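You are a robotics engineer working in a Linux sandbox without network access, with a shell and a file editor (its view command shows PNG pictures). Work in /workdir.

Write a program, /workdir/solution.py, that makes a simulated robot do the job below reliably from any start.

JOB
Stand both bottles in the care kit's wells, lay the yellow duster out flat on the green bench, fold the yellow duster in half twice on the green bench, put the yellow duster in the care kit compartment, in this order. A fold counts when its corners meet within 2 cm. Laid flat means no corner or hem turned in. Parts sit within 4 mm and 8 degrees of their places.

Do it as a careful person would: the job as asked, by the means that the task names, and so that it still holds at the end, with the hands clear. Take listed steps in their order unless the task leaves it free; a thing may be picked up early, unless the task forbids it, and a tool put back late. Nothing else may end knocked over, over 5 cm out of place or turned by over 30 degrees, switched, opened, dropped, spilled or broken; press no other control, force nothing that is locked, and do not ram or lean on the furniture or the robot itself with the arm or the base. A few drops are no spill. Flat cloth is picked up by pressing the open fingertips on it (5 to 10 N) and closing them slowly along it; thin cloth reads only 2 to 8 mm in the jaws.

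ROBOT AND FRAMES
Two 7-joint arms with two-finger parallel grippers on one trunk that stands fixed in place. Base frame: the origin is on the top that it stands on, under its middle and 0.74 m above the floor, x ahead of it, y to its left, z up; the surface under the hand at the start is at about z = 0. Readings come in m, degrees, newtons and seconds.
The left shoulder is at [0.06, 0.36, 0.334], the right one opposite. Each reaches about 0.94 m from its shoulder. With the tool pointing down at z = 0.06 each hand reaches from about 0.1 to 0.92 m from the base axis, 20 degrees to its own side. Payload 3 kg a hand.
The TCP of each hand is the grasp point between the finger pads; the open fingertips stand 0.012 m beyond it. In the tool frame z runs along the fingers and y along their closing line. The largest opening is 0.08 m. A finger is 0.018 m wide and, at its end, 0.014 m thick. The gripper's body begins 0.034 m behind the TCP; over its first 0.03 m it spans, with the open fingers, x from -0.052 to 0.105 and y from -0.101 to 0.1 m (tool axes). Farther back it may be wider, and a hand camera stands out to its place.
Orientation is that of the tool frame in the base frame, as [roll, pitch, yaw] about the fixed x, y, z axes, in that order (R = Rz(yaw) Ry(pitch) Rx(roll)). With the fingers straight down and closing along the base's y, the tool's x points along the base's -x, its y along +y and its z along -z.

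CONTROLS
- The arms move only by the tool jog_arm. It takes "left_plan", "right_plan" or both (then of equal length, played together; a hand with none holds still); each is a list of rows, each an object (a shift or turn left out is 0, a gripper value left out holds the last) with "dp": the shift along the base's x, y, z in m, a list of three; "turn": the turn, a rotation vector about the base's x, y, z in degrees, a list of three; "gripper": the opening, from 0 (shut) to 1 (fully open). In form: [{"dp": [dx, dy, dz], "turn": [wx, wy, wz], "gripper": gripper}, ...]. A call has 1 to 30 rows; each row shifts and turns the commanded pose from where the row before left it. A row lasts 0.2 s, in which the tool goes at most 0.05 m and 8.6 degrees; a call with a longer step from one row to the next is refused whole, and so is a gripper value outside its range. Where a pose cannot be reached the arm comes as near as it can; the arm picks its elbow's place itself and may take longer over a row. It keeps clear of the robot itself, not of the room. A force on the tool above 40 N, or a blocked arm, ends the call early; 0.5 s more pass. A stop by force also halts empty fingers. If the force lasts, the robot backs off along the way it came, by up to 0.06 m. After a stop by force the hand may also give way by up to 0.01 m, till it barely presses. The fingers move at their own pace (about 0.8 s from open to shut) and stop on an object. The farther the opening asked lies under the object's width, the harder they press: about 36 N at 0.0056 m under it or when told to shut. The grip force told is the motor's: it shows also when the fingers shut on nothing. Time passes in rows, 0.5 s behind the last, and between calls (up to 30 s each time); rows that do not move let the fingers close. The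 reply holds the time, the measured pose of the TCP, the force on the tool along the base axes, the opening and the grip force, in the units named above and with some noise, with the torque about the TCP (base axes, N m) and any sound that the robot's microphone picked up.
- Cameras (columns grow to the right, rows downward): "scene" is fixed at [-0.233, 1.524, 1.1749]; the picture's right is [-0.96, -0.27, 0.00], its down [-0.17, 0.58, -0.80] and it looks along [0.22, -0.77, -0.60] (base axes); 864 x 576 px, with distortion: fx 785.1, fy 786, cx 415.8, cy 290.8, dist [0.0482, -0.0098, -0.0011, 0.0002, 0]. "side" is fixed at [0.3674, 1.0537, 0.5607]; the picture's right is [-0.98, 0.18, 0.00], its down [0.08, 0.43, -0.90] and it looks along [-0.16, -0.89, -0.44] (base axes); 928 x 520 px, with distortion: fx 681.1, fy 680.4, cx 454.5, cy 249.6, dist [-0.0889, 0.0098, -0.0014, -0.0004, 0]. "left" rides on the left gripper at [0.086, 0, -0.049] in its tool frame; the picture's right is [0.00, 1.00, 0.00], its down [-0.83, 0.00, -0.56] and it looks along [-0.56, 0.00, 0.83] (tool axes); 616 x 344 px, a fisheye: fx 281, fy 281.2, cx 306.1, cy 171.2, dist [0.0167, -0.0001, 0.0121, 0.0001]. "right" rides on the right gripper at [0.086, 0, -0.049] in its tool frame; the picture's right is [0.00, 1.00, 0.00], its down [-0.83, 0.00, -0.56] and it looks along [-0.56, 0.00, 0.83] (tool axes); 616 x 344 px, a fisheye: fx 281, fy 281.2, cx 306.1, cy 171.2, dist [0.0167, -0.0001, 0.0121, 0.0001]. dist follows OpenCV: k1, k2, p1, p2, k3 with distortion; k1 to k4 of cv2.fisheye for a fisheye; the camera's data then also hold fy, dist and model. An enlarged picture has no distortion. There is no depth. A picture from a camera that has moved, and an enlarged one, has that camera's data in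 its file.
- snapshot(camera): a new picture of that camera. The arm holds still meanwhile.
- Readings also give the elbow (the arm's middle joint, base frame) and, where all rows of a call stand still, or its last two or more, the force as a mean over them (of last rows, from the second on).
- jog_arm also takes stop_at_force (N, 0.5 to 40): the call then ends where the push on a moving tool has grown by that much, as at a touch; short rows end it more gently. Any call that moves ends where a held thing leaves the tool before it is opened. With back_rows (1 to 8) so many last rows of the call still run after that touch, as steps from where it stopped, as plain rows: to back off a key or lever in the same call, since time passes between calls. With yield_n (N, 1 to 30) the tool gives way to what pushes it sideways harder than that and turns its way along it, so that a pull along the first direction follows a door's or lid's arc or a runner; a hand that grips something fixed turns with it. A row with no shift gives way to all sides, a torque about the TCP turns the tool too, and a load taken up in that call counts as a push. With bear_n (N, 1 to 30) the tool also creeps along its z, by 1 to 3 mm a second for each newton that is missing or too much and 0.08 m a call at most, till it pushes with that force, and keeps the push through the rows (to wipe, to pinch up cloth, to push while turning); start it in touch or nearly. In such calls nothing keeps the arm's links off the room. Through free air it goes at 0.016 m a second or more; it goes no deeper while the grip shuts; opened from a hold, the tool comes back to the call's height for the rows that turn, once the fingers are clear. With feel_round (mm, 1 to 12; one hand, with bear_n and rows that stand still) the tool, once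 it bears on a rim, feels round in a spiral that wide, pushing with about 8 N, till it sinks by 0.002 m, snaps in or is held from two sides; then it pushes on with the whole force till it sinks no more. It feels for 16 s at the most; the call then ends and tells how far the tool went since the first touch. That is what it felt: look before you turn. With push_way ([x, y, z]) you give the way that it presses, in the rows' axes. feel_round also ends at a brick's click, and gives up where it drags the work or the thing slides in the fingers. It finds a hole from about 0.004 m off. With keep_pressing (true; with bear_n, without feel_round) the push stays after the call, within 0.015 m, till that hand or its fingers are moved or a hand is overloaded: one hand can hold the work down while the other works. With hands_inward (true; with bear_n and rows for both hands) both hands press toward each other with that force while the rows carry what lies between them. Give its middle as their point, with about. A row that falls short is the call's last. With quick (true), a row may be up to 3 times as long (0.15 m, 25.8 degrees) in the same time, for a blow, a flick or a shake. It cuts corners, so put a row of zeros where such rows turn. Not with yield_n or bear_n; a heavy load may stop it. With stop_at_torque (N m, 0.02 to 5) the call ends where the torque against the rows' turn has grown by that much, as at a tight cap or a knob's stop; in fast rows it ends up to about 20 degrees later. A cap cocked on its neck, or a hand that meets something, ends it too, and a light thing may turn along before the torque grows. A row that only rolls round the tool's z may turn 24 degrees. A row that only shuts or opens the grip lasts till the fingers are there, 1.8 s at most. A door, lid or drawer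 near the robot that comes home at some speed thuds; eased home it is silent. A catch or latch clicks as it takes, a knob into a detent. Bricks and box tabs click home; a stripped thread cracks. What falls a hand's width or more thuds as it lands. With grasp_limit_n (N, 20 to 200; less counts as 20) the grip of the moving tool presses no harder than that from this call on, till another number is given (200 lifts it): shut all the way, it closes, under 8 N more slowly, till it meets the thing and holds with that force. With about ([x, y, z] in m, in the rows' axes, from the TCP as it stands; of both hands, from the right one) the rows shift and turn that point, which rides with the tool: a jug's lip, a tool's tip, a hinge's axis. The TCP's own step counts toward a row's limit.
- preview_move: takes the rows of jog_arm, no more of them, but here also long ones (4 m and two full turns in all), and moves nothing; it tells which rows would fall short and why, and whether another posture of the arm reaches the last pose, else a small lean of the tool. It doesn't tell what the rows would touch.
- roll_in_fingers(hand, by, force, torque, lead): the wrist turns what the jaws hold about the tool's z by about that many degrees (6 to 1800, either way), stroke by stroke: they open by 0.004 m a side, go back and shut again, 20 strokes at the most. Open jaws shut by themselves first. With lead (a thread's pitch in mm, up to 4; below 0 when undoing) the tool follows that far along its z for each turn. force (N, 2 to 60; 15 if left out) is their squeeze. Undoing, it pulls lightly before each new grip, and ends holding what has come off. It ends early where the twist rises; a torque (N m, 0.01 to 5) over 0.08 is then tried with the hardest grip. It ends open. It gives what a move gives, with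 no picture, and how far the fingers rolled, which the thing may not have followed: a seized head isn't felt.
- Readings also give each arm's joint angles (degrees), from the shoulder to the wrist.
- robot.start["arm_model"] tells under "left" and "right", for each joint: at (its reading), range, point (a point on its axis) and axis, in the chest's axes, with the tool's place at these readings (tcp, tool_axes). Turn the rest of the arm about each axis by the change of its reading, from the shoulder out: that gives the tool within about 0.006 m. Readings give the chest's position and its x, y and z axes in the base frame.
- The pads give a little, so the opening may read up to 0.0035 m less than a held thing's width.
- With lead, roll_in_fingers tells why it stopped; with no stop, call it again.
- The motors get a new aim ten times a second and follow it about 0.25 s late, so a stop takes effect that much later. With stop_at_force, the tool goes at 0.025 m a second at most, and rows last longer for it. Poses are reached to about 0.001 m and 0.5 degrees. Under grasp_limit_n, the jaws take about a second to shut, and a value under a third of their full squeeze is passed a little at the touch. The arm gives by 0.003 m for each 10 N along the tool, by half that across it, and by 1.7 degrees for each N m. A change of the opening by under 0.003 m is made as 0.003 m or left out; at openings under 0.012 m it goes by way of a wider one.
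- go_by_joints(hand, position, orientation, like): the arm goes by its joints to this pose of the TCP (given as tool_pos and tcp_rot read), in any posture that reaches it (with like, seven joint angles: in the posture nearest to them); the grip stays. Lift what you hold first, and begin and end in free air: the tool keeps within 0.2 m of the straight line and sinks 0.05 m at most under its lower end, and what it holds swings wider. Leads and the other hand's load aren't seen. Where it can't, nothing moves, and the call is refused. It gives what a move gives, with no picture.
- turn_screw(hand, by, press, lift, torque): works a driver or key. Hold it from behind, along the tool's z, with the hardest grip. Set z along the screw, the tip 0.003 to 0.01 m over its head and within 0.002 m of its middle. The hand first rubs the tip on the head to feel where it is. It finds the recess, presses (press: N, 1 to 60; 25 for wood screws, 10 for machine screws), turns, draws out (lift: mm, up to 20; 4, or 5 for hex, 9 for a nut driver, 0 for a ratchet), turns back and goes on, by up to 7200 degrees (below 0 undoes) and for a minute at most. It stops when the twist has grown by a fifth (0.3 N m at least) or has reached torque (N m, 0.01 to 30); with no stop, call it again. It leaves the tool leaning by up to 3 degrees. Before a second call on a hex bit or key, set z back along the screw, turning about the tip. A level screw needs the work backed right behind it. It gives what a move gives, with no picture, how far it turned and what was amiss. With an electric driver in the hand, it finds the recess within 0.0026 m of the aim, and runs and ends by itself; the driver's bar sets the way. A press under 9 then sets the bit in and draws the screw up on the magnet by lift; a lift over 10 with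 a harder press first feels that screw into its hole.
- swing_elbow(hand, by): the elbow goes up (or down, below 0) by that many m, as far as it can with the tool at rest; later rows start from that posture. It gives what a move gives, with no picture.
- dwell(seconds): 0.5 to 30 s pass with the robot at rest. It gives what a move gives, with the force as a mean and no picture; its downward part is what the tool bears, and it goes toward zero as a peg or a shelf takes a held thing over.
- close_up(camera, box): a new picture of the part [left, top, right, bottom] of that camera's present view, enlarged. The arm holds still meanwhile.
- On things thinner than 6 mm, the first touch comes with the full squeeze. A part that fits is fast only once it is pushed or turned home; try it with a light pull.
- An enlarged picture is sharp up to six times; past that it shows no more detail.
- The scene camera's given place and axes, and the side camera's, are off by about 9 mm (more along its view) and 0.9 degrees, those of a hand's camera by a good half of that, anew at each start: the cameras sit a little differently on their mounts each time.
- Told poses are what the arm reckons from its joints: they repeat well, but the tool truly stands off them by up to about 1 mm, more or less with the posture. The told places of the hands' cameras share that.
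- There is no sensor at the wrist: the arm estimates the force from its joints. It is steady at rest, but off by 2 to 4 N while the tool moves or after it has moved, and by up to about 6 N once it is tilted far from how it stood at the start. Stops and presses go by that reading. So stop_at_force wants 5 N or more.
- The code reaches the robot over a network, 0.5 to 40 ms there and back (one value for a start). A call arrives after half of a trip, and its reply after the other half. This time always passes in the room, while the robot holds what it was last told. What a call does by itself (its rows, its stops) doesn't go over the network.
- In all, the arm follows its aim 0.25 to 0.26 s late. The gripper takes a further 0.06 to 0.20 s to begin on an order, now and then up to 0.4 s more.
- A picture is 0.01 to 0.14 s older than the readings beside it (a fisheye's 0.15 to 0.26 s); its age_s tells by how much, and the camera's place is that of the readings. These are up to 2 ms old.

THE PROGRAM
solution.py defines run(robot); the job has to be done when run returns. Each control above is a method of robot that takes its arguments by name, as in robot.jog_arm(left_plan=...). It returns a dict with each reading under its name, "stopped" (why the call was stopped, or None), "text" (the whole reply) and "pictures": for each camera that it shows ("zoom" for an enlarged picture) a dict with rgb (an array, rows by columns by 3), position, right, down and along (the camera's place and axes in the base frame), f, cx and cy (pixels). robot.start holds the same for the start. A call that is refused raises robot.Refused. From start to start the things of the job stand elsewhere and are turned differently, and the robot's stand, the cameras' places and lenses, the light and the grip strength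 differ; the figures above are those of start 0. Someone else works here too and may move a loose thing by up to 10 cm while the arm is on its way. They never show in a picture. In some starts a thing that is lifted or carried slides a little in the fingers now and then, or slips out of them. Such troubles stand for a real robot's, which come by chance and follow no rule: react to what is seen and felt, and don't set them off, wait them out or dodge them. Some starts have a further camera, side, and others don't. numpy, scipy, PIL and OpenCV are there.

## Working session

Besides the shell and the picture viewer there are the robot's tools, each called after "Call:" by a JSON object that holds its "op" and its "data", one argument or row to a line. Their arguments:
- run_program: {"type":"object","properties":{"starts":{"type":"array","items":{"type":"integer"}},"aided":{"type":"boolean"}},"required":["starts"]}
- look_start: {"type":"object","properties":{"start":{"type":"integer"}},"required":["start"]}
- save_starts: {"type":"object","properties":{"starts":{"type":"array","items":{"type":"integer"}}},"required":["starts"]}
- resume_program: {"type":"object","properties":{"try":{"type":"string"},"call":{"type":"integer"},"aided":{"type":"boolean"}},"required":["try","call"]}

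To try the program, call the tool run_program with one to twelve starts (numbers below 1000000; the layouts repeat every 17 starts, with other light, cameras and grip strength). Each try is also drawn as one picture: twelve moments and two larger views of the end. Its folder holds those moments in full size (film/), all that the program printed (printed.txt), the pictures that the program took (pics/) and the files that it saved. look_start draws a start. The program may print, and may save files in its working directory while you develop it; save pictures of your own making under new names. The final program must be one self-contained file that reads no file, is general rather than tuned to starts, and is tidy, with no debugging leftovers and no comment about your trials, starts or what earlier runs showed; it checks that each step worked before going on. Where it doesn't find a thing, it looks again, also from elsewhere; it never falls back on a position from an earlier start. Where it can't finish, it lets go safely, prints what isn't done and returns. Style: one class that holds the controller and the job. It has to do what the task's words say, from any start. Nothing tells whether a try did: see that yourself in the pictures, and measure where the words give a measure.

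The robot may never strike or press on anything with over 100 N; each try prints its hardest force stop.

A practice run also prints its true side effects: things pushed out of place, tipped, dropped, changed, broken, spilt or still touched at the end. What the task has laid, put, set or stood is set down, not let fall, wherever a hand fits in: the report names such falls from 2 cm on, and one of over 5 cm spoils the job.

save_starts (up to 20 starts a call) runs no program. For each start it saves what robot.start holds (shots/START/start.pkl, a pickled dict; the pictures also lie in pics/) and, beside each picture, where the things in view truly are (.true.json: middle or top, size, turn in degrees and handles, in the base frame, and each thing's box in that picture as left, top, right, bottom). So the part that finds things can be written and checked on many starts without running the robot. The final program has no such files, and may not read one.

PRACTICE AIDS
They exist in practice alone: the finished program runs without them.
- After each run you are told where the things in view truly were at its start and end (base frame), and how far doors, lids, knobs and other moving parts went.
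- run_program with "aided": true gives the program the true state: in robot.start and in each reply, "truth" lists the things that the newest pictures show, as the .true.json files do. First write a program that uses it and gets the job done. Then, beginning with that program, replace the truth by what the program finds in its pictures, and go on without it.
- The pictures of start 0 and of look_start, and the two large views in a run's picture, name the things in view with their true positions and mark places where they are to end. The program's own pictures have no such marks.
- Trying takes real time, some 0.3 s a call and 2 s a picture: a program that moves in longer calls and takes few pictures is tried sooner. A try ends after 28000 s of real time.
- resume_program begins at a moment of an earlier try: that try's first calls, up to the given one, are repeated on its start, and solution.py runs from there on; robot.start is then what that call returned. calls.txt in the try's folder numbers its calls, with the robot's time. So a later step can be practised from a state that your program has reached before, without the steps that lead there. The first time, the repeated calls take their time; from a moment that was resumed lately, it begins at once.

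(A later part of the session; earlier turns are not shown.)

```bash
cd /workdir && cat src/30_seeing.py src/40_bottles.py
```

```text
    # ------------------------------------------------------------------ seeing

    def picture(self, hand, target=None, width=360):
        """An enlarged view, so many pixels of the hand's camera wide, around a point if one is given."""
        camera = self.robot.start['pictures'][hand]
        size = np.array(camera['rgb'].shape[1::-1])
        middle = size * [0.5, 0.39]
        if target is not None:
            pose = self.measured(hand)
            rotation = rotation_of(pose)
            middle = pixels_of(dict(camera, place=pose[:3] + rotation.apply(CAMERA_MOUNT),
                                    axes=rotation.apply(CAMERA_AXES).T), target)
        middle = np.clip(middle, [width / 2, 40], size - [width / 2, 40])
        half = np.minimum(width / 2, np.minimum(middle, size - middle))
        box = [int(value) for value in (*(middle - half), *(middle + half))]
        view = self.robot.close_up(camera=hand, box=box)['pictures']['zoom']
        view = self.placed(dict(view, hand=hand), self.camera_error[hand])
        self.add_colours(view)
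        self.hide_fingers(view)
        return view

    @staticmethod
    def placed(view, error):
        """The view with its camera's place and axes corrected by the mounting error."""
        axes = np.array([view['right'], view['down'], view['along']], float).T
        return dict(view, place=np.array(view['position']) + axes @ error[:3],
                    axes=axes @ Rotation.from_rotvec(error[3:]).as_matrix())

    def add_colours(self, view):
        """Adds log redness, blueness and brightness, each measured against the green bench."""
        red, green, blue = np.moveaxis(np.log(blurred(view['rgb'], 0.8) + 4), 2, 0)
        colours = np.dstack([red - green, blue - green, green])
        lit = colours[::3, ::3].reshape(-1, 3)
        lit = lit[(lit[:, 2] > np.log(35)) & (lit[:, 1] < 0.05)]
        known = self.bench_colour.get(view['hand'])
        limit = np.percentile(lit[:, 0], 5) + 0.12 if known is None else known[0] + 0.12
        bench = lit[lit[:, 0] < limit]
        if known is None or len(bench) > 3000:
            self.bench_colour[view['hand']] = np.median(bench, axis=0)
        view['red'], view['blue'], view['light'] = np.moveaxis(colours - self.bench_colour[view['hand']], 2, 0)
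        view['bench'] = (view['red'] < 0.14) & (np.abs(view['blue']) < 0.17) & (view['light'] > -1.2)
        view['yellow'] = (view['blue'] < -0.33) & (view['red'] > 0.15)
        smooth = blurred(view['rgb'], 0.8) / np.exp(self.bench_colour[view['hand']][2])
        view['smooth'] = np.dstack([smooth, np.ones(smooth.shape[:2])]).astype(np.float32)

    def hide_fingers(self, view):
        """Marks the part of a view that the hand's own fingers may cover."""
        pose = self.measured(view['hand'])
        half = self.state[view['hand'] + '_opening'] / 2
        hidden = np.zeros(view['bench'].shape, np.uint8)
        for side in (-1, 1):
            corners = grid([-0.012, 0.012], side * (half + np.array([-0.002, 0.018])), [-0.04, 0.014])
            corners[:, 1] += side * 0.012 * (corners[:, 2] < 0) * (np.abs(corners[:, 1]) > half + 0.01)
            pixels = pixels_of(view, pose[:3] + rotation_of(pose).apply(corners))
            cv2.fillConvexPoly(hidden, cv2.convexHull(np.clip(pixels, -5000, 5000).astype(np.int32)), 1)
        view['hidden'] = hidden > 0
        view['smooth'][view['hidden'], 3] = 0

    def calibrate(self, views):
        """Finds how the hand cameras truly sit, so that the bench's grain agrees between views."""
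        patch, search = 36, 12
        grains = []
        for view in views:
            grain = top_view(view, blurred(view['light'], 0.8), MAP_ORIGIN, MAP_SHAPE, MAP_CELL)
            bench = top_view(view, view['bench'], MAP_ORIGIN, MAP_SHAPE, MAP_CELL) > 0.99
            bench = cv2.erode(bench.astype(np.uint8), disc(4)).astype(np.float32)
            grain = (grain - blurred(grain * bench, 3.5) / np.maximum(blurred(bench, 3.5), 1e-3)) * bench
            grains.append((np.clip(grain, -0.04, 0.04), cv2.blur(bench, (patch, patch), anchor=(0, 0)) > 0.85))
        matches = []
        for a, b in itertools.combinations(range(len(views)), 2):
            pairs = []
            for row, column in np.argwhere((grains[a][1] & grains[b][1])[::14, ::14]) * 14:
                around = grains[b][0][max(row - search, 0):row + patch + search,
                                      max(column - search, 0):column + patch + search]
                if around.shape != (patch + 2 * search,) * 2:
                    continue
                scores = cv2.matchTemplate(around, grains[a][0][row:row + patch, column:column + patch],
                                           cv2.TM_CCOEFF_NORMED)
                peak = peak_of(scores)
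                if peak is not None and scores.max() > 0.33:
                    middle = np.array([row, column]) + (patch - 1) / 2
                    pairs.append([middle, middle + peak - search])
            if len(pairs) > 3:
                points = np.pad(MAP_ORIGIN + MAP_CELL * np.array(pairs), ((0, 0), (0, 0), (0, 1)))
                matches.append([(views[i], pixels_of(views[i], points[:, k])) for k, i in enumerate((a, b))])
        spread = np.tile([0.003] * 3 + [0.005] * 3, 2)

        def misfit(scaled):
            error = dict(zip(HANDS, (scaled * spread).reshape(2, 6)))
            gaps = [np.subtract(*(on_level(self.placed(view, error[view['hand']]), pixels, 0.0)
                                  for view, pixels in match)).ravel() for match in matches]
            return np.concatenate([*gaps, scaled * 0.001])

        scaled = np.zeros(12)
        for tolerance in (0.004, 0.001):
            scaled = least_squares(misfit, scaled, loss='cauchy', f_scale=tolerance, diff_step=1e-3).x
        self.camera_error = dict(zip(HANDS, (scaled * spread).reshape(2, 6)))
        return [self.placed(view, self.camera_error[view['hand']]) for view in views]

    def kit_outline(self, cell):
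        """The kit and a margin around it, as a polygon on the map in cells of this size."""
        outline = self.on_kit(SQUARE * (KIT_HALF + 0.02))
        return np.rint((outline - MAP_ORIGIN) / cell)[:, ::-1].astype(np.int32)

    def map_bench(self, views):
        """Adds the bench that these views show to the map of free room."""
        for view in views:
            seen = top_view(view, view['bench'], MAP_ORIGIN, MAP_SHAPE, MAP_CELL) > 0.5
            self.free |= cv2.morphologyEx(seen.astype(np.uint8), cv2.MORPH_OPEN, disc(3))
        for place, _ in self.bottles.values():
            cv2.circle(self.free, np.rint((place - MAP_ORIGIN) / MAP_CELL)[::-1].astype(int).tolist(), 25, 1, -1)
        self.free |= cv2.dilate(max((self.cloth_mask(view, MAP_CELL) for view in views), key=np.sum), disc(3))
        _, parts, stats, _ = cv2.connectedComponentsWithStats(self.free)
        bench = parts == 1 + np.argmax(stats[1:, cv2.CC_STAT_AREA])
        self.walls = (MAP_ORIGIN[0] + MAP_CELL * np.flatnonzero(bench.sum(axis=1) > 40)[-1] - 0.008,
                      MAP_ORIGIN[1] + MAP_CELL * np.flatnonzero(bench.sum(axis=0) > 40)[0] + 0.008)
        free = (bench & ~self.overhang).astype(np.uint8)
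        if self.kit is not None:
            cv2.fillPoly(free, [self.kit_outline(MAP_CELL)], 1)
        free = cv2.morphologyEx(free, cv2.MORPH_CLOSE, disc(4))
        self.room = cv2.distanceTransform(free, cv2.DIST_L2, 5) * MAP_CELL

    def map_overhangs(self, views):
        """Marks the brush's red handle, which juts out over bench that is seen to be free."""
        votes = sum(top_view(view, view['red'] > 0.66, MAP_ORIGIN, MAP_SHAPE, MAP_CELL, HANDLE_HEIGHT) for view in views)
        votes[:round((self.walls[0] - 0.13 - MAP_ORIGIN[0]) / MAP_CELL)] = 0
        self.overhang = cv2.dilate((votes > 2.5).astype(np.uint8), disc(2)) > 0

    def cloth_mask(self, view, cell):
        """The duster's silhouette on the map, in cells of this size."""
        shape = np.rint(np.array(MAP_SHAPE) * MAP_CELL / cell).astype(int)
        yellow = top_view(view, view['yellow'], MAP_ORIGIN, shape, cell, 0.002) > 0.5
        bench = top_view(view, view['bench'], MAP_ORIGIN, shape, cell, 0.002) > 0.5
        if self.kit is not None:
            bench = cv2.fillPoly(bench.astype(np.uint8), [self.kit_outline(cell)], 1)
        count, parts, stats, _ = cv2.connectedComponentsWithStats(yellow.astype(np.uint8))
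        mask = np.zeros(shape, np.uint8)
        for part in 1 + np.argsort(-stats[1:, cv2.CC_STAT_AREA])[:min(count - 1, 4)]:
            piece = (parts == part).astype(np.uint8)
            rim = cv2.dilate(piece, disc(round(0.01 / cell))) > cv2.dilate(piece, disc(round(0.004 / cell)))
            if piece.sum() * cell ** 2 > 0.004 and bench[rim].mean() > 0.4:
                outlines, _ = cv2.findContours(piece, cv2.RETR_EXTERNAL, cv2.CHAIN_APPROX_NONE)
                return cv2.drawContours(mask, outlines, -1, 1, -1)
        return mask

    def find_kit(self, views):
        """The kit's (x, y, yaw) from its red floor and its outline, or None."""
        floor = np.max([top_view(view, (view['red'] > 0.66) & (view['blue'] > -0.02), MAP_ORIGIN, MAP_SHAPE,
                                 MAP_CELL, KIT_FLOOR) for view in views], axis=0) > 0.5
        floor = cv2.morphologyEx(floor.astype(np.uint8), cv2.MORPH_OPEN, disc(17))
        outlines, _ = cv2.findContours(floor, cv2.RETR_EXTERNAL, cv2.CHAIN_APPROX_NONE)
        if not outlines:
            return None
        middle, size, angle = cv2.minAreaRect(max(outlines, key=cv2.contourArea))
        if not all(0.16 < side * MAP_CELL < 0.23 for side in size):
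            return None
        middle = MAP_ORIGIN + MAP_CELL * np.array(middle[::-1])
        block = grid(np.linspace(0.115, 0.155, 4), np.linspace(-0.09, 0.09, 12))

        def wood(yaw):
            points = raised(middle + turned(block, yaw), KIT_TOP)
            return sum(sampled(view, ((view['red'] > 0.28) & (view['light'] < 0.3)).astype(np.float32), points).sum()
                       for view in views)

        yaw = max(-angle + np.arange(0, 360, 90), key=wood)
        views = sorted(views, key=lambda view: np.linalg.norm(view['place'][:2] - middle))[:4]
        return self.fit_kit(views, [*(middle - turned(COMPARTMENT_MIDDLE, yaw)), wrapped(yaw)], 0.003)[0]

    @staticmethod
    def fit_kit(views, start, step):
        """Moves the kit's model onto the edges in these views."""
        ring = np.array([heading(angle) for angle in range(0, 360, 15)])
        outlines = []
        for view in views:
            camera = turned(view['place'][:2] - start[:2], -start[2])
            points = [raised(bottle['well'] + ring * (bottle['radius'] + 0.001), KIT_TOP) for bottle in BOTTLES.values()]
            normals = [ring, ring]
            for normal in np.array([[1, 0], [0, 1], [-1, 0], [0, -1]]):
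                line = (normal + np.outer(np.linspace(-0.9, 0.9, 16), across(normal))) * KIT_HALF
                points.append(raised(line, KIT_TOP if camera @ normal < np.abs(normal) @ KIT_HALF else 0.0))
                normals.append(np.tile(normal, (16, 1)))
            outlines.append((np.concatenate(points), raised(turned(np.concatenate(normals), start[2]), 0.0)))

        def score(candidates, gap):
            total = 0
            for view, (points, normals) in zip(views, outlines):
                places = np.array([kit[:2] + turned(points[:, :2], kit[2]) for kit in candidates])
                total = total + edge_strength(view, raised(places, points[:, 2]), normals, gap)
            return total / len(views)

        return climbed(score, start, (step, step, step * 400))

    @staticmethod
    def bottle_likeness(view, bottle, places, floor):
        """How well (0 to 1) the colours in a view fit this bottle standing at each place."""
        neutral = (view['red'] > 0.05) & (view['red'] < 0.45) & (view['blue'] > -0.12) & ~view['hidden']
        toward = view['place'][:2] - places
        toward /= np.linalg.norm(toward, axis=1, keepdims=True) + 1e-9

        def mean_of(image, radius, z, angles):
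            points = np.stack([places + radius * turned(toward, angle) for angle in angles], axis=1)
            return sampled(view, image.astype(np.float32), raised(points, floor + z)).mean(axis=1)

        cap = (0.006, bottle['height'] - 0.002, range(0, 360, 60))
        shoulder = (0.7 * bottle['radius'] + 0.3 * CAP_RADIUS, bottle['height'] - CAP_HEIGHT - 0.7 * SHOULDER_HEIGHT,
                    range(-75, 76, 30))
        likeness = mean_of(neutral, *cap) * mean_of(neutral if bottle['white'] else view['yellow'], *shoulder)
        cap_light = mean_of(view['light'], *cap)
        if not bottle['white']:
            return likeness * (cap_light < 0.4)
        return (likeness * mean_of(view['light'] > 0.15, *shoulder)
                * np.clip((mean_of(view['light'], *shoulder) - cap_light) / 0.4, 0, 1))

    def find_bottle(self, views, name, near=None, floor=0.0):
        """Where this bottle stands, or None; near limits the search to the reach of a nudge."""
        bottle = BOTTLES[name]
        if near is None:
            places = grid(np.arange(0.1, self.walls[0], 0.003), np.arange(self.walls[1], 0.15, 0.003))
        else:
            places = near + grid(*[np.arange(-0.13, 0.13, 0.002)] * 2)
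        likeness = np.array([self.bottle_likeness(view, bottle, places, floor) for view in views])
        best = np.argmax(likeness.sum(axis=0))
        witnesses = [view for view, like in zip(views, likeness[:, best]) if like > 0.5]
        if len(witnesses) < min(2, len(views)):
            return None
        return self.fit_bottle(witnesses, bottle, places[best], floor)[0]

    @staticmethod
    def fit_bottle(views, bottle, start, floor):
        """Moves a standing bottle's model onto the edges in these views."""
        outlines = []
        top, radius = bottle['height'], bottle['radius']
        for view in views:
            toward = view['place'][:2] - start
            points, normals = [], []
            for size, low, high in ((radius, 0.03, top - CAP_HEIGHT - SHOULDER_HEIGHT), (CAP_RADIUS, top - CAP_HEIGHT, top)):
                tangent = np.degrees(np.arccos(min(size / np.linalg.norm(toward), 1)))
                for side, z in itertools.product((-1, 1), np.linspace(low, high, 10)):
                    normals.append(heading(bearing(toward) + side * tangent))
                    points.append([*(size * normals[-1]), floor + z])
            for size, z, facing in ((CAP_RADIUS, top - 0.0005, 180), (CAP_RADIUS, top - CAP_HEIGHT, 0),
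                                    (radius, bottle['label'][1], 0)):
                for angle in np.linspace(-70, 70, 14):
                    normals.append(heading(bearing(toward) + facing + angle))
                    points.append([*(size * normals[-1]), floor + z])
            outlines.append((np.array(points), raised(normals, 0.0)))

        def score(candidates, gap):
            return np.mean([edge_strength(view, raised(candidates, 0.0)[:, None] + points, normals, gap)
                            for view, (points, normals) in zip(views, outlines)], axis=0)

        return climbed(score, start, (0.0015, 0.0015))

    def survey(self):
        """Looks over the bench from several poses with both hands, calibrates, and finds the things."""
        views = []
        for x, y, z, yaw, pitch, roll in ((0.42, 0.33, 0.4, 0, 15, 0), (0.45, 0.22, 0.33, -65, 25, 0),
                                          (0.4, 0.36, 0.3, 35, 5, 0), (0.44, 0.2, 0.36, 0, 18, 12)):
            self.move({hand: pose_of((x, side * y), z, side * yaw, pitch, side * roll) for hand, side in SIDE.items()},
                      {'rows': 1})
            views += [self.picture(hand) for hand in HANDS]
        views = self.calibrate(views)
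        self.map_bench(views)
        self.map_overhangs(views)
        self.kit = self.find_kit(views)
        for name in BOTTLES:
            place = self.find_bottle(views, name)
            if place is not None:
                self.bottles[name] = (place, 0.0)
        self.map_bench(views)

    def look_at(self, hand, target, distance=0.3, yaw=None, width=300):
        """Takes a picture of a point from about that far, from a pose that is free and close by."""
        options = grid(np.arange(-180, 181, 15), [5, 15, 26, 36, 46], [-20, 0, 20], [distance, distance * 1.12])
        poses = np.column_stack([np.zeros((len(options), 3)), options[:, :3], np.full(len(options), FULL_OPENING)])
        sight = np.array([-np.sin(np.radians(28)), 0, np.cos(np.radians(28))])
        poses[:, :3] = target - rotation_of(poses).apply(CAMERA_MOUNT + options[:, 3:] * sight)
        aside = {OTHER[hand]: self.resting(OTHER[hand])}
        cost = (np.abs(poses[:, 3] - (self.aim[hand][3] if yaw is None else yaw)) / (90 if yaw is None else 30)
                + np.hypot(poses[:, 4] - 26, poses[:, 5]) / 20 + options[:, 3] / distance
                + 300 * np.maximum(0.012 - self.pair_margins({hand: poses, **aside}), 0))
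        self.travel({hand: poses[np.argmin(cost)]})
        return self.picture(hand, target, width)

    # ------------------------------------------------------------------ bottles

    def plan_bottle(self, name):
        """The hand, and its poses at the bottle's cap and in the well, for carrying it upright."""
        bottle, (place, floor) = BOTTLES[name], self.bottles[name]
        well, grip = self.on_kit(bottle['well']), bottle['height'] - 0.004
        others, self.bottles = self.bottles, {key: spot for key, spot in self.bottles.items() if key != name}
        yaws, plans = np.arange(-180.0, 181.0, 10.0), []
        for hand, pitch in itertools.product(HANDS, range(-40, 65, 10)):
            picks = np.array([pose_of(place, floor + grip, yaw, pitch, opening=0.06) for yaw in yaws])
            drops = np.array([pose_of(well, KIT_FLOOR + grip, yaw, pitch, opening=0.04) for yaw in yaws])
            lacks = [np.maximum(0.011 - np.min([self.margins(hand, stage) for stage in (
                poses, changed(poses, z=poses[0, 2] + 0.04), drawn_back(poses, 0.05))], axis=0), 0)
                for poses in (picks, drops)]
            cost = (300 * np.add.outer(*lacks) + np.abs(np.subtract.outer(yaws, yaws)) / 150
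                    + np.abs(yaws - self.aim[hand][3])[:, None] / 200 + abs(pitch) / (40 if pitch > 0 else 25)
                    + (1.5 if hand == LEFT else 0))
            pick, drop = np.unravel_index(np.argmin(cost), cost.shape)
            plans.append((cost.min(), hand, picks[pick], drops[drop]))
        self.bottles = others
        return min(plans, key=lambda plan: plan[0])[1:]

    def take_bottle(self, name):
        """Grips the bottle by its cap. Returns the hand and its pose in the well, or None."""
        hand, pick, drop = self.plan_bottle(name)
        self.travel({hand: changed(drawn_back(pick, 0.05), opening=FULL_OPENING)})
        place, floor = self.bottles.pop(name)
        seen = self.find_bottle([self.picture(hand, pick[:3] - [0, 0, 0.03], 260)], name, place, floor)
        if seen is None:
            return None
        if np.linalg.norm(seen - place) > 0.015:
            self.bottles[name] = (seen, floor)
            return None
        pick = changed(pick, xy=seen)
        if self.move({hand: drawn_back(pick, 0.035)}, {hand: pick, 'step': 0.02}, {'rows': 1}):
            self.move({hand: changed(pick, opening=0.03)}, {hand: changed(pick, opening=0.0)}, {'rows': 1})
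        if self.holds_cap(hand):
            return hand, drop
        self.let_go(hand, 0.06)
        return None

    def holds_cap(self, hand):
        return abs(self.state[hand + '_opening'] - 2 * CAP_RADIUS) < 0.005 and self.aim[hand][6] == 0

    def let_go(self, hand, opening):
        """Opens the jaws where they are and draws the hand back."""
        self.load.pop(hand, None)
        pose = changed(self.aim[hand], opening=opening)
        self.move({hand: pose}, {hand: drawn_back(pose, 0.05), 'step': 0.025}, {'rows': 1})

    def set_in_well(self, hand, name, drop):
        """Carries the held bottle low to its well and eases it in."""
        bottle, seated = BOTTLES[name], drop[2]
        self.load[hand] = np.array([[0, 0, -depth, bottle['radius']]
                                    for depth in (0.03, 0.055, bottle['height'] - bottle['radius'] - 0.006)])
        over = changed(drop, z=seated + KIT_TOP - KIT_FLOOR + 0.008, opening=0.0)
        aside = changed(over, xy=over[:2] + (0.035 + 0.0004 * max(over[4], 0)) * heading(over[3]))
        if self.margins(hand, aside)[0] < 0:
            aside = over
        if not self.carry(hand, aside):
            raise Trouble('the ' + name + ' did not get to its well')
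        view = self.picture(hand, raised(over[:2], KIT_TOP), 320)
        self.kit, score = self.fit_kit([view], self.kit, 0.001)
        log('kit', self.kit, score, 'aside', aside[:2] - over[:2])
        over = changed(over, xy=self.on_kit(bottle['well']))
        self.move({hand: over}, {'rows': 1})
        self.move({hand: changed(over, z=seated - 0.002)}, step=0.005, stop_at_force=6)
        log('RES first', name, self.aim[hand][2] - seated, over)
        if self.aim[hand][2] > seated + 0.012:
            self.move({hand: self.aim[hand], 'rows': 2}, bear_n=10, feel_round=4, push_way=[0, 0, -1])
            log('RES felt', name, self.aim[hand][2] - seated, self.aim[hand][:2] - over[:2])

    def look_for_bottle(self, name, near):
        """Looks for a bottle from above where it last was, then from elsewhere."""
        views = []
        for target, yaw in ((near, None), (near, 60), (self.kit[:2], 0), ((0.42, -0.15), 0)):
            views.append(self.look_at(RIGHT, raised(target, 0.05), 0.33, yaw, 360))
            place = self.find_bottle(views[-2:], name, near if len(views) < 3 else None)
            if place is not None:
                self.bottles[name] = (place, 0.0)
                return
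        raise Trouble('the ' + name + ' is not to be seen standing')

    def stow_bottle(self, name):
        """Stands a bottle in its well, and sees that it stands there."""
        bottle, last = BOTTLES[name], np.array([0.45, -0.3])
        for _ in range(6):
            if name not in self.bottles:
                self.look_for_bottle(name, last)
            last = self.bottles[name][0]
            held = self.take_bottle(name)
            if not held:
                continue
            hand, drop = held
            try:
                self.set_in_well(hand, name, drop)
            except Trouble:
                if self.holds_cap(hand):
                    raise
            last = self.aim[hand][:2]
            self.let_go(hand, 0.04)
            well = self.on_kit(bottle['well'])
            if np.linalg.norm(last - well) < 0.02:
                view = self.picture(hand, raised(well, 0.07), 260)
                place = self.find_bottle([view], name, well, KIT_FLOOR)
                log('RES check', name, None if place is None else place - well)
                if place is not None and np.linalg.norm(place - well) < 0.007:
                    self.bottles[name] = (well, KIT_FLOOR)
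                    return
        raise Trouble('the ' + name + ' is not in its well')
```

```bash
cd /workdir && cat src/50_duster.py src/60_cloth.py src/70_fold.py src/80_stow.py
```

```text
    # ------------------------------------------------------------------ seeing the duster

    def see_duster(self):
        """The duster's outline as seen from above; looks again, also from elsewhere, if it isn't seen whole."""
        targets = [self.duster_place, self.duster_place, (0.38, 0.3), (0.38, -0.1), self.kit[:2], (0.3, 0.1)]
        for attempt in range(8):
            target = np.array(targets[attempt % len(targets)])
            hand = LEFT if target[1] > -0.08 else RIGHT
            view = self.look_at(hand, raised(target, 0.0), 0.46 + 0.03 * min(attempt, 2), 0, 310 + 16 * min(attempt, 2))
            mask = self.cloth_mask(view, 0.001)
            if not mask.any():
                continue
            outline = max(cv2.findContours(mask, cv2.RETR_EXTERNAL, cv2.CHAIN_APPROX_NONE)[0], key=len)
            outline = MAP_ORIGIN + 0.001 * outline[:, 0, ::-1]
            self.duster_place = middle = (outline.min(axis=0) + outline.max(axis=0)) / 2
            beyond = outline + 0.006 * (outline - middle) / np.linalg.norm(outline - middle, axis=1, keepdims=True)
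            if sampled(view, view['smooth'], raised(beyond, 0.0))[:, 3].min() > 0.5:
                self.map_bench([view])
                self.duster = self.described(view, outline)
                return self.duster
            targets.insert(attempt + 1, middle)
        raise Trouble('the duster is not to be seen')

    @staticmethod
    def described(view, outline):
        """Area, middle and convex corners of an outline, which runs anticlockwise with points 2 mm apart."""
        area = cv2.contourArea(outline.astype(np.float32), True)
        outline = outline if area > 0 else outline[::-1]
        outline = np.mean([np.roll(outline, shift, axis=0) for shift in (-1, 0, 1)], axis=0)
        length = np.cumsum(np.linalg.norm(outline - np.roll(outline, 1, axis=0), axis=1))
        steps = np.arange(0, length[-1], 0.002)
        outline = np.column_stack([np.interp(steps, length, column, period=length[-1]) for column in outline.T])
        count = len(outline)
        before, after = (np.roll(outline, shift, axis=0) - outline for shift in (8, -8))
        angles = (np.degrees(np.arctan2(*before.T[::-1]) - np.arctan2(*after.T[::-1]))) % 360
        corners = []
        for index in np.flatnonzero((angles < 135) & (angles <= np.min(
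                [np.roll(angles, shift) for shift in range(-7, 8)], axis=0))):
            lines, runs = [], []
            for way in (1, -1):
                points = outline[(index + way * np.arange(3, count // 2)) % count]
                run = 8
                while run < min(len(points), 160):
                    off = (points[:run] - points[0]) @ across(unit(points[run] - points[0]))
                    bend = unit(points[run] - points[run - 5]) @ unit(points[run - 5] - points[max(run - 25, 0)])
                    if np.abs(off).max() > 0.002 + 0.00008 * run or bend < 0.8:
                        break
                    run += 1
                near = points[:int(np.clip(run - 3, 6, 25))]
                direction = np.linalg.svd(near - near.mean(axis=0))[2][0]
                lines.append((near.mean(axis=0), direction * np.sign(direction @ (near[-1] - near[0]))))
                runs.append(points[max(run - 3, 0)])
            (first, along), (second, back) = lines
            angle = (bearing(back) - bearing(along)) % 360
            point = outline[index]
            if 30 < angle < 150:
                point = first + along * ((second - first) @ across(back)) / (along @ across(back))
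            blunt = np.linalg.norm(outline - point, axis=1).min()
            corners.append(dict(tip=outline[index], point=point if blunt < 0.012 else outline[index], blunt=blunt,
                                angle=angle, sides=(along, back), ends=runs,
                                inward=unit(unit(before[index]) + unit(after[index]))))
        shading = np.linalg.norm(blurred(view['smooth'][..., :3], 0.5) - blurred(view['smooth'][..., :3], 2.5), axis=2)
        shading = (shading / np.linalg.norm(view['smooth'][..., :3], axis=2).clip(0.05)).astype(np.float32)
        for corner in corners:
            patch = corner['point'] + grid(*[np.arange(0.007, 0.045, 0.001)] * 2) @ np.array(corner['sides'])
            corner['rough'] = np.percentile(sampled(view, shading, raised(patch, 0.002)), 97)
            corner['runs'] = [np.linalg.norm(end - corner['point']) for end in corner['ends']]
        frame = cv2.boxPoints(cv2.minAreaRect(outline.astype(np.float32))).astype(float)
        frame = frame if cv2.contourArea(frame.astype(np.float32), True) > 0 else frame[::-1]
        size = np.sort(np.linalg.norm(frame[:2] - frame[1:3], axis=1))
        quad = []
        for point, before, after in zip(frame, np.roll(frame, 1, axis=0), np.roll(frame, -1, axis=0)):
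            sides = unit(np.array([before, after]) - point)
            local = (outline - point) @ sides.T
            bands = [local[(np.abs(local[:, 1 - axis] - 0.035) < 0.02) & (local[:, axis] < 0.04), axis] for axis in (0, 1)]
            quad.append(point + np.array([np.median(band) if len(band) else 0.04 for band in bands]) @ sides)
        return dict(outline=outline, quad=np.array(quad), area=abs(area) / DUSTER ** 2, corners=corners, view=view, frame=frame, size=size,
                    fill=abs(area) / size.prod(), middle=frame.mean(axis=0))

    # ------------------------------------------------------------------ handling the duster

    def ground_room(self, points):
        """How far points on the bench are from anything that stands on it."""
        cells = np.clip(np.rint((points - MAP_ORIGIN) / MAP_CELL).astype(int), 0, np.array(MAP_SHAPE) - 1)
        off_kit = np.maximum(np.abs(turned(points - self.kit[:2], -self.kit[2])) - KIT_HALF, 0)
        return np.minimum(self.room[cells[..., 0], cells[..., 1]], np.linalg.norm(off_kit, axis=-1))

    def place_for(self, size, wish):
        """The middle of a free patch of bench of this size (along x and y), close to the wished one."""
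        middles = grid(np.arange(0.3, 0.5, 0.01), np.arange(-0.1, 0.3, 0.01))
        patch = grid(*(np.linspace(-length / 2, length / 2, 12) for length in size))
        room = self.ground_room(middles[:, None] + patch).min(axis=1)
        return middles[np.argmin(np.linalg.norm(middles - wish, axis=1) + 5 * np.maximum(0.085 - room, 0))]

    def touch_height(self, pose):
        """The TCP's height when the fingertips touch the bare bench, or the kit's floor."""
        inside = np.all(np.abs(turned(pose[:2] - self.kit[:2], -self.kit[2])) < KIT_HALF)
        return 0.012 * np.cos(np.radians(pose[4])) + 0.007 * abs(np.sin(np.radians(pose[4]))) + KIT_FLOOR * inside

    def above(self, poses, height):
        """These poses with the fingertips at a height over the ground."""
        return {hand: changed(pose, z=self.touch_height(pose) + height) for hand, pose in poses.items()}

    def holds_cloth(self, hand):
        return self.aim[hand][6] < 0.01 and self.state[hand + '_opening'] > 0.0008

    def press(self, poses, clear, depth):
        """Lowers each hand from a clear height till it meets the cloth, and presses it in by depth."""
        self.move(self.above(poses, clear))
        near, floor = self.above(poses, min(clear, 0.008)), self.above(poses, 0.0003)
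        for hand in poses:
            self.move({hand: near[hand], 'step': 0.005}, {hand: floor[hand], 'step': 0.002}, stop_at_force=7)
        log('touch', {h: round(self.measured(h)[2] - self.touch_height(poses[h]), 4) for h in poses})
        pressed = {hand: changed(pose, z=max(self.measured(hand)[2] - depth, pose[2])) for hand, pose in floor.items()}
        self.move(pressed)
        return pressed

    def pinch(self, poses, clear, inward=(0.0, 0.0)):
        """Presses the open fingertips on the cloth and closes them; the finger on the inward side stays in place.

        Returns whether all hands hold cloth.
        """
        pressed = self.press(poses, clear, 0.0025)
        self.pinch_width.update({hand: pose[6] for hand, pose in poses.items()})
        self.move(*({hand: changed(pose, pose[:2] + np.multiply(inward, pose[6] / 2 * share), opening=pose[6] * (1 - share))
                     for hand, pose in pressed.items()} for share in (0.25, 0.5, 0.7, 1)), {'rows': 2})
        for _ in range(3):
            loose = {hand: changed(self.aim[hand], z=self.aim[hand][2] + 0.002, opening=0.0) for hand in poses
                     if self.state['stopped'] or self.state[hand + '_finger_force'] < 12}
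            self.move(loose, {'rows': 3})
        log('RES pinch', {h: (self.state[h + '_opening'], self.state[h + '_finger_force'], poses[h][[0, 1, 3, 4, 6]]) for h in poses})
        return all(map(self.holds_cloth, poses))

    @staticmethod
    def landing(end, forward, below, held, drag):
        """The last three points of a path that lays a pinched hem of so many layers on so many others.

        A flap hangs under the jaws. A step back on the way down lays it forward, and a low drag takes up the slack.
        """
        low = 0.0148 + LAYER * (below + held)
        return [raised(end - forward * back, z) for back, z in ((drag - 0.009, low + 0.015), (drag, low), (0, low))]

    def set_down(self, legs, forward):
        """Goes through the legs of a landing; the leading fingers then wipe the pinched pleat out forward."""
        legs = [{hand: changed(pose, z=pose[2] + self.touch_height(pose) - 0.012) for hand, pose in leg.items()}
                for leg in shut(legs)]
        if not self.move({**legs[0], 'step': 0.02}, {'rows': 1}, *legs[1:], step=0.008):
            return
        self.peek('dragged', forward)
        pressed = self.press(legs[-1], min(pose[2] - self.touch_height(pose) for pose in legs[-1].values()), 0.002)
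        widths = {hand: self.pinch_width[hand] + 0.002 for hand in pressed}
        self.move(*({hand: changed(pose, xy=pose[:2] + forward * widths[hand] * share / 2, opening=widths[hand] * share)
                     for hand, pose in pressed.items()} for share in (1 / 3, 2 / 3, 1)), {'rows': 2})
        self.peek('opened', forward)
        self.move({hand: changed(self.aim[hand], z=0.08) for hand in pressed})

    def drop_cloth(self):
        """Lowers whatever cloth is held to the bench, opens the jaws and lifts the hands."""
        hands = [hand for hand in HANDS if self.aim[hand][6] == 0 or self.aim[hand][2] < 0.08]
        if hands:
            low, high = self.leaned({hand: [changed(self.aim[hand], z=z) for z in (0.024, 0.1)] for hand in hands})
            self.move(low)
            self.move(*({hand: changed(pose, opening=0.04) for hand, pose in leg.items()} for leg in (low, high)))

    @staticmethod
    def carry_tracks(poses, turn, path, apart):
        """Tracks that lift the cloth at these poses, turn it, and take the middle of the hands along a path."""
        centre = np.mean([pose[:2] for pose in poses], axis=0)
        top = path[0][2]
        stops = [(centre + (path[0][:2] - centre) * share, z, share, None)
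                 for share, z in ((0, 0.014), (0, 0.1), (0.33, 0.7 * top), (0.66, top), (1, top))]
        stops += [(point[:2], point[2], 1, apart) for point in path[1:]]
        return [np.array([changed(pose, z=z, yaw=pose[3] + turn * share, xy=xy + turned(
            pose[:2] - centre if width is None else unit(pose[:2] - centre) * width / 2, turn * share))
            for xy, z, share, width in stops]) for pose in poses]

    @staticmethod
    def trailing_path(end, forward, length):
        """The path on which cloth of this hanging length is trailed out behind the hands."""
        return [raised(end - forward * (length + 0.06) * back, z) for back, z in (
            (1, length + 0.07), (0.9, length + 0.02), (0.52, length / 2 + 0.02), (0.21, 0.065))]

    # ------------------------------------------------------------------ laying the duster flat

    def tip_spot(self, duster, tip):
        """A pinch across a tip of the outline: its pose, and by how much its yaw may differ."""
        outline = duster['outline']
        inward = unit(outline[np.linalg.norm(outline - tip, axis=1) < 0.05].mean(axis=0) - tip)
        return pose_of(tip + 0.018 * inward, 0.014, bearing(inward), opening=0.05), 35

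    @staticmethod
    def corner_spot(point, along, inward, aside=FINGER_HALF + 0.001, width=PINCH):
        """A pinch in a corner, for carrying the hem that runs along from it."""
        return pose_of(point + (PINCH_INSET + width / 2) * inward + aside * along, 0.014,
                       bearing(inward) - 90, opening=width), 0

    def hang_out(self, spot):
        """Lifts the duster by one spot and trails it out along y, which brings a corner to its far end."""
        pose, play = spot
        middle = self.place_for((0.16, 0.46), (0.4, 0.16))
        paths = [self.trailing_path(middle + 0.23 * forward, forward, 0.38) + [raised(middle + 0.23 * forward, 0.024)]
                 for forward in np.array([[0, 1], [0, -1]])]
        ways = [(0, self.carry_tracks([pose], 0, path, None), [play]) for path in paths]
        cost, _, legs = self.plan_tracks(ways)
        if cost > 14:
            return False
        self.note('hang', legs[0], cost)
        self.travel(legs[1])
        if self.pinch(legs[0], 0.03):
            self.move(*shut(legs[1:]))
            self.duster_place = middle
        self.drop_cloth()
        return True

    def spread(self, spots, inward, what):
        """Lifts the duster by two spots, stretches it between the hands and trails it out on the bench."""
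        poses, plays = zip(*spots)
        line = poses[0][:2] - poses[1][:2]
        widest, length = (0.39, 0.21) if inward is None else (0.285, 0.26)
        apart = max(min(np.linalg.norm(line) + 0.05, widest), np.linalg.norm(line))
        ways, courses = [], []
        for angle, side in itertools.product(range(0, 360, 180 if inward is None else 90), (1, -1)):
            turn, forward = wrapped(angle + 90 * side - bearing(line)), heading(angle)
            if abs(turn) < 120 and (inward is None or turned(inward, turn) @ forward < 0):
                middle = self.place_for(np.abs(forward) * (length + 0.05) + np.abs(across(forward)) * (apart + 0.02), (0.39, 0.06))
                end = middle + forward * (length / 2 - 0.02)
                path = self.trailing_path(end, forward, length) + self.landing(end, forward, 0, 1, 0.03)
                ways.append((abs(turn) / 90, self.carry_tracks(poses, turn, path, apart), plays))
                courses.append((middle, forward))
        cost, index, legs = self.plan_tracks(ways)
        log('  option', what, round(cost, 2))
        if cost > 14:
            return False
        self.note(what, legs[0], cost)
        self.travel(legs[1])
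        if self.pinch(legs[0], 0.012) and self.move(*shut(legs[1:5])):
            self.duster_place, forward = courses[index]
            legs = self.stretched(shut(legs[5:]), widest + 0.03)
< truncated lines 240-248 >
        self.move({hand: changed(self.aim[hand], xy=self.aim[hand][:2] + SIDE[hand] * wider) for hand in HANDS},
                  step=0.003, stop_at_force=6)
        apart = np.linalg.norm(self.aim[LEFT][:2] - self.aim[RIGHT][:2]) - 0.004
        log('RES stretch', round(np.linalg.norm(line), 3), round(apart, 3), self.state['left_wrist_force'], self.state['right_wrist_force'])
        return self.leaned({hand: [changed(leg[hand], xy=(leg[LEFT][:2] + leg[RIGHT][:2] + SIDE[hand] * apart * unit(line)) / 2)
                                   for leg in legs] for hand in HANDS})

    @staticmethod
    def merit(corner):
        """How much (up to 1) a corner of the outline looks like one of the duster's own, lying smooth."""
        return (1 - abs(corner['angle'] - 90) / 40 - corner['blunt'] / 0.012 - corner['rough'] / 0.08
                - max(0, 0.05 - min(corner['runs'])) / 0.05)

    def hem_options(self, duster):
        """(merit, two spots, direction into the cloth) of the hems by which the duster can be lifted."""
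        options, outline = [], duster['outline']
        for corner, side in itertools.product(duster['corners'], (0, 1)):
            if self.merit(corner) < 0 or corner['runs'][side] < 0.1:
                continue
            along = unit(corner['ends'][side] - corner['point'])
            inward = across(along) * (1, -1)[side]
            offsets = outline - corner['point']
            reach = np.where(np.abs(offsets @ inward) < 0.025 + 0.12 * offsets @ along, offsets @ along, 0)
            end, length = outline[np.argmax(reach)], reach.max()
            if not 0.2 < length < 0.335:
                continue
            spot = self.corner_spot(corner['point'], along, corner['sides'][1 - side])
            mate = min(duster['corners'], key=lambda other: np.linalg.norm(other['point'] - end))
            if np.linalg.norm(mate['point'] - end) < 0.03 and self.merit(mate) > 0 and length > 0.27:
                options.append((1 + self.merit(corner) + self.merit(mate),
                                [spot, self.corner_spot(mate['point'], -along, mate['sides'][side])], inward, 'corners'))
            else:
                options.append((self.merit(corner) - abs(length - 0.29) / 0.1, [spot, self.tip_spot(duster, end)], inward, 'hem'))
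        if duster['area'] > 0.72:
            nearest = [outline[np.argmin(np.linalg.norm(outline - point, axis=1))] for point in duster['frame']]
            missing = np.linalg.norm(nearest - duster['frame'], axis=1)
            for one, other in ((0, 1), (1, 2), (2, 3), (3, 0)):
                along = unit(duster['frame'][other] - duster['frame'][one])
                spots = [self.corner_spot(nearest[index], way * along, across(along)) for index, way in ((one, 1), (other, -1))]
                options.append((1.1 - (missing[one] + missing[other]) / 0.05, spots, across(along), 'frame'))
        return options

    def is_flat(self, duster):
        """Whether the outline is a full square with four sharp corners."""
        missing = [np.linalg.norm(duster['outline'] - point, axis=1).min() for point in duster['frame']]
        log('flat?', duster['size'], round(duster['fill'], 3), np.array(missing))
        return duster['size'][0] > 0.275 and np.ptp(duster['size']) < 0.014 and duster['fill'] > 0.94 and max(missing) < 0.014

    def lay_flat(self):
        """Lifts the duster and trails it out, by ever better spots, till it lies flat."""
        best, stalled, hung = 0.0, 0, False
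        for _ in range(30):
            duster = self.see_duster()
            if self.is_flat(duster):
                return duster
            best, stalled = (duster['area'], 0) if duster['area'] > min(best + 0.04, 0.75) else (best, stalled + 1)
            outline = duster['outline'][::2]
            apart = np.linalg.norm(outline[:, None] - outline, axis=2)
            tips = [self.tip_spot(duster, outline[index]) for index in np.unravel_index(np.argmax(apart), apart.shape)]
            options = sorted(self.hem_options(duster), key=lambda option: self.chance.normal(-option[0], 0.1))[:4]
            if hung and apart.max() > 0.25:
                options.append((0, tips, None, 'tips'))
            hung = stalled > 2 or not any(self.spread(*option[1:]) for option in options)
            if hung:
                spots = [self.tip_spot(duster, point) for point in self.chance.choice(outline, 6)]
                spots = spots if stalled > 1 else sorted(tips, key=lambda spot: -spot[0][1]) + spots
                any(self.hang_out(spot) for spot in spots)
                best = 0.0
        raise Trouble('the duster does not lie flat')

    # ------------------------------------------------------------------ folding the duster

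    @staticmethod
    def fold_tracks(starts, ends, style):
        """Tracks on which two hands pinch a hem by its corners and turn it over toward the opposite ones."""
        tracks = []
        for start, end, way in zip(starts, ends, (1, -1)):
            forward, length = unit(end - start), np.linalg.norm(end - start)
            origin = start + way * unit(starts[1] - starts[0]) * style['aside']
            grip, last = style['grip'], length - style['short']
            stops = [(grip - style['width'] / 2, 0.014), (grip + 0.008, 0.05), (grip + 0.2 * (last - grip), 0.085),
                     (grip + 0.55 * (last - grip), 0.1), (last - 0.03, 0.075), (last, style['height'])]
            tracks.append(np.array([pose_of(origin + ahead * forward, z, bearing(forward) - 90, opening=style['width'])
                                    for ahead, z in stops]))
        return tracks

    def fold(self, duster, layers):
        """Turns one half of the duster over onto the other. Returns the direction in which it went."""
        corners, style, ways, courses = duster['quad'], FOLDS[layers], [], []
        for turns in range(4):
            starts, ends = np.roll(corners, turns, axis=0)[[[0, 1], [3, 2]]]
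            if np.linalg.norm(ends[0] - starts[0]) > 0.8 * DUSTER:
                ways.append((self.V['prefer'](unit(np.sum(ends - starts, axis=0))), self.fold_tracks(starts, ends, style), [0, 0]))
                courses.append((starts, ends))
        cost, index, legs = self.plan_tracks(ways, STEADY)
        starts, ends = courses[index]
        forward = unit(np.sum(ends - starts, axis=0))
        self.note('fold', legs[0], cost)
        legs = [{hand: tipped(pose, forward, -tip) for hand, pose in leg.items()} for leg, tip in zip(legs, style['tips'])]
        self.travel(self.above(legs[0], 0.03))
        self.reachable(legs)
        if self.pinch(legs[0], 0.014, forward):
            self.move({**shut(legs)[1], 'step': 0.012})
            self.glance('lifted')
            if self.move(*shut(legs[2:]), step=0.025):
                self.glance('laid')
                self.move(*({hand: changed(pose, pose[:2] + forward * ahead, opening=opening) for hand, pose in legs[-1].items()}
                            for ahead, opening in ((0.006, 0.018), (0.014, 0.03))), {'rows': 1})
                self.glance('opened')
                self.move({hand: changed(self.aim[hand], z=0.09) for hand in HANDS})
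                if layers == 2:
                    self.turn_out(starts, ends, self.V['wipes'])
        self.duster_place = 0.25 * starts.mean(axis=0) + 0.75 * ends.mean(axis=0)
        self.drop_cloth()
        return forward

    def turn_out(self, starts, ends, shares):
        """Flips the hem that the pinch has left turned back: one fingertip holds the cloth, the other pushes the hem."""
        forward = unit(np.sum(ends - starts, axis=0))
        anchors = [np.dot([1 - share, share], (starts + ends) / 2) + forward * self.V['anchor'] for share in shares]
        openings = np.linspace(0.008, FULL_OPENING, 10)
        tracks = [np.array([pose_of(anchor + forward * opening / 2, 0.018, bearing(forward) - 90, opening=opening)
                            for opening in openings]) for anchor in anchors]
        cost, _, legs = self.plan_tracks([(0, [track[[0, -1]] for track in tracks], [0] * len(tracks))], STEADY)
        self.travel(self.above(legs[0], 0.04))
        self.glance('flap')
        pressed = self.press(legs[0], 0.018, 0.002)
        self.move(*({hand: tipped(changed(pose, pose[:2] + forward * (opening - openings[0]) / 2, opening=opening), forward,
                                  -np.degrees(0.001 / (opening + 0.014))) for hand, pose in pressed.items()}
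                    for opening in openings), {'rows': 2})
        self.glance('wiped')
        self.move({hand: changed(self.aim[hand], z=TRAVEL_HEIGHT) for hand in pressed})

    # ------------------------------------------------------------------ putting the duster away

    def slide_way(self, packet, goal, turn):
        """The cost and the (x, y, turn) stops of a way on which the folded duster slides clear of everything."""
        start, rim = packet['middle'], packet['frame'] - packet['middle']
        rim = np.concatenate([rim, rim / 3, (rim + np.roll(rim, 1, axis=0)) / 2])
        vias = grid(*(mean + np.arange(-5, 6) * 0.04 for mean in (start + goal) / 2), [0, turn / 2, turn])
        share = np.linspace(0, 1, 7)[:, None, None]
        first, last = np.append(start, 0), np.append(goal, turn)
        stops = np.concatenate([first + (vias - first) * share[:-1], vias + (last - vias) * share])
        angles = np.radians(stops[..., 2, None, None])
        points = stops[..., None, :2] + np.cos(angles) * rim + np.sin(angles) * rim[:, ::-1] * [-1, 1]
        lack = np.maximum(0.015 - self.ground_room(points).min(axis=-1), 0)
        costs = 100 * lack.sum(axis=0) + 2 * np.linalg.norm(np.diff(stops[..., :2], axis=0), axis=-1).sum(axis=0)
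        return costs.min(), stops[::2, np.argmin(costs)]

    def plan_stroke(self, stops):
        """The legs on which one hand slides the folded duster through as many of the stops as it can."""
        for count in range(len(stops), 1, -1):
            track = np.array([pose_of(stop[:2], 0.02, stop[2], opening=0.06) for stop in stops[:count]])
            legs = self.plan_tracks([(0, [changed(track, yaw=track[:, 3] + angle)], [0]) for angle in range(0, 180, 20)], 0.1)[2]
            if self.feasible(legs):
                return legs
        raise Trouble('the folded duster cannot be slid to the kit')

    def slide(self, stops):
        """Presses open fingertips on the folded duster's middle and slides it through (x, y, turn) stops."""
        while len(stops) > 1:
            legs = self.plan_stroke(stops)
            self.note('slide', legs[0], len(legs))
            self.travel(self.above(legs[0], 0.045))
            (hand, pressed), = self.press(legs[0], 0.025, 0.0008).items()
            self.move(*(self.above(leg, pressed[2] - self.touch_height(pressed)) for leg in legs[1:]), step=0.02)
            self.glance('slid')
            self.duster_place = self.aim[hand][:2]
            self.move({hand: changed(self.aim[hand], z=TRAVEL_HEIGHT)})
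            stops = stops[len(legs) - 1:]

    def entry(self, angle):
        """For the folded duster coming from this side of the kit: where its middle waits, and where the drag ends."""
        middle, outward = COMPARTMENT_MIDDLE - [0.012 * abs(np.sin(np.radians(angle))), 0], heading(angle)
        diamond = turned(SQUARE * DUSTER / 4, angle + 45)
        diamond = np.concatenate([diamond + (np.roll(diamond, 1, axis=0) - diamond) * share for share in (0, 0.25, 0.5, 0.75)])
        back = next(back for back in np.arange(0.15, 0.4, 0.005)
                    if (np.abs(middle + back * outward + diamond) - KIT_HALF).max(axis=1).min() > 0.035)
        ahead = min(0.085, *((COMPARTMENT_HALF - 0.03) / np.maximum(np.abs(outward), 0.01)))
        return self.on_kit(middle + back * outward), self.on_kit(middle - ahead * outward)

    def drag_ways(self, tip, forward, end, cost=0.0):
        """Ways on which the jaws take the folded duster's closed corner and draw it over the kit's rim."""
        start = tip - BEAK * forward
        stops = ((start, 0.014, 0), (start + 0.015 * forward, 0.055, 0), (0.6 * start + 0.4 * end, 0.055, 1),
                 (end - 0.06 * forward, 0.055, 1), (end, 0.034, 1))
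        return [(cost + abs(twist) / 20, [np.array([
            pose_of(xy, z, bearing(forward) + twist * share, opening=0.078 if z < 0.02 else 0.03) for xy, z, share in stops])], [0])
            for twist in (0, -45, 45)]

    def plan_entry(self, packet, closed):
        """The stops of the slide, and the direction and the end of the drag, that get the duster into the kit."""
        ways, courses = [], []
        for angle, farther in itertools.product(self.V['angles'], (0.0, 0.1)):
            forward, (waiting, end) = -heading(angle + self.kit[2]), self.entry(angle)
            waiting = waiting - farther * forward
            cost, stops = self.slide_way(packet, waiting, wrapped(bearing(forward) - bearing(closed)))
            if cost < 30:
                cost += abs(wrapped(angle - 45, 90)) / 30 + 10 * farther
                ways += self.drag_ways(waiting + 0.113 * forward, forward, end, cost)
                courses += [(stops, forward, end)] * 3
        cost, index, legs = self.plan_tracks(ways, 0.02)
        log('RES entry', round(wrapped(bearing(-courses[index][1]) - self.kit[2])), round(cost, 1), round(ways[index][0], 1), [(h, [l[h][3:6].round().tolist() for l in legs[::2]], legs[0][h][:2]) for h in legs[0]])
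        return courses[index]

    def put_away(self, packet, closed):
        """Slides the folded duster next to the kit, its closed corner first, and draws it into the compartment."""
        stops, forward, end = self.plan_entry(packet, closed)
        self.slide(stops)
        packet = self.see_duster()
        tip = max(packet['frame'], key=lambda corner: corner @ forward)
        cost, _, legs = self.plan_tracks(self.drag_ways(tip, unit(tip - packet['middle']), end), 0.02)
        self.note('drag', legs[0], cost)
        self.travel(self.above(legs[0], 0.045))
        pressed = self.press(legs[0], 0.012, 0.0)
        (hand, pose), = pressed.items()
        self.move(*({hand: changed(pose, opening=opening)} for opening in (0.06, 0.045, 0.03, 0.015, 0.0)), {'rows': 2})
        self.glance('pinched')
        self.move(shut(legs)[1], step=0.012)
        self.glance('lifted')
        self.move(shut(legs)[2], step=0.015)
        self.glance('rim')
        self.move(*shut(legs[3:]), step=0.015)
        self.glance('in')
        self.move({hand: changed(self.aim[hand], opening=0.04)}, {'rows': 1}, {hand: changed(self.aim[hand], z=TRAVEL_HEIGHT, opening=0.04)})
        self.duster_place = self.on_kit(COMPARTMENT_MIDDLE)

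    def settle(self, packet):
        """Slides the folded duster squarely into the compartment's middle."""
        turn = wrapped(self.kit[2] - bearing(packet['frame'][1] - packet['frame'][0]), 90)
        self.slide(np.linspace([*packet['middle'], 0], [*self.on_kit(COMPARTMENT_MIDDLE), turn], 3))
```

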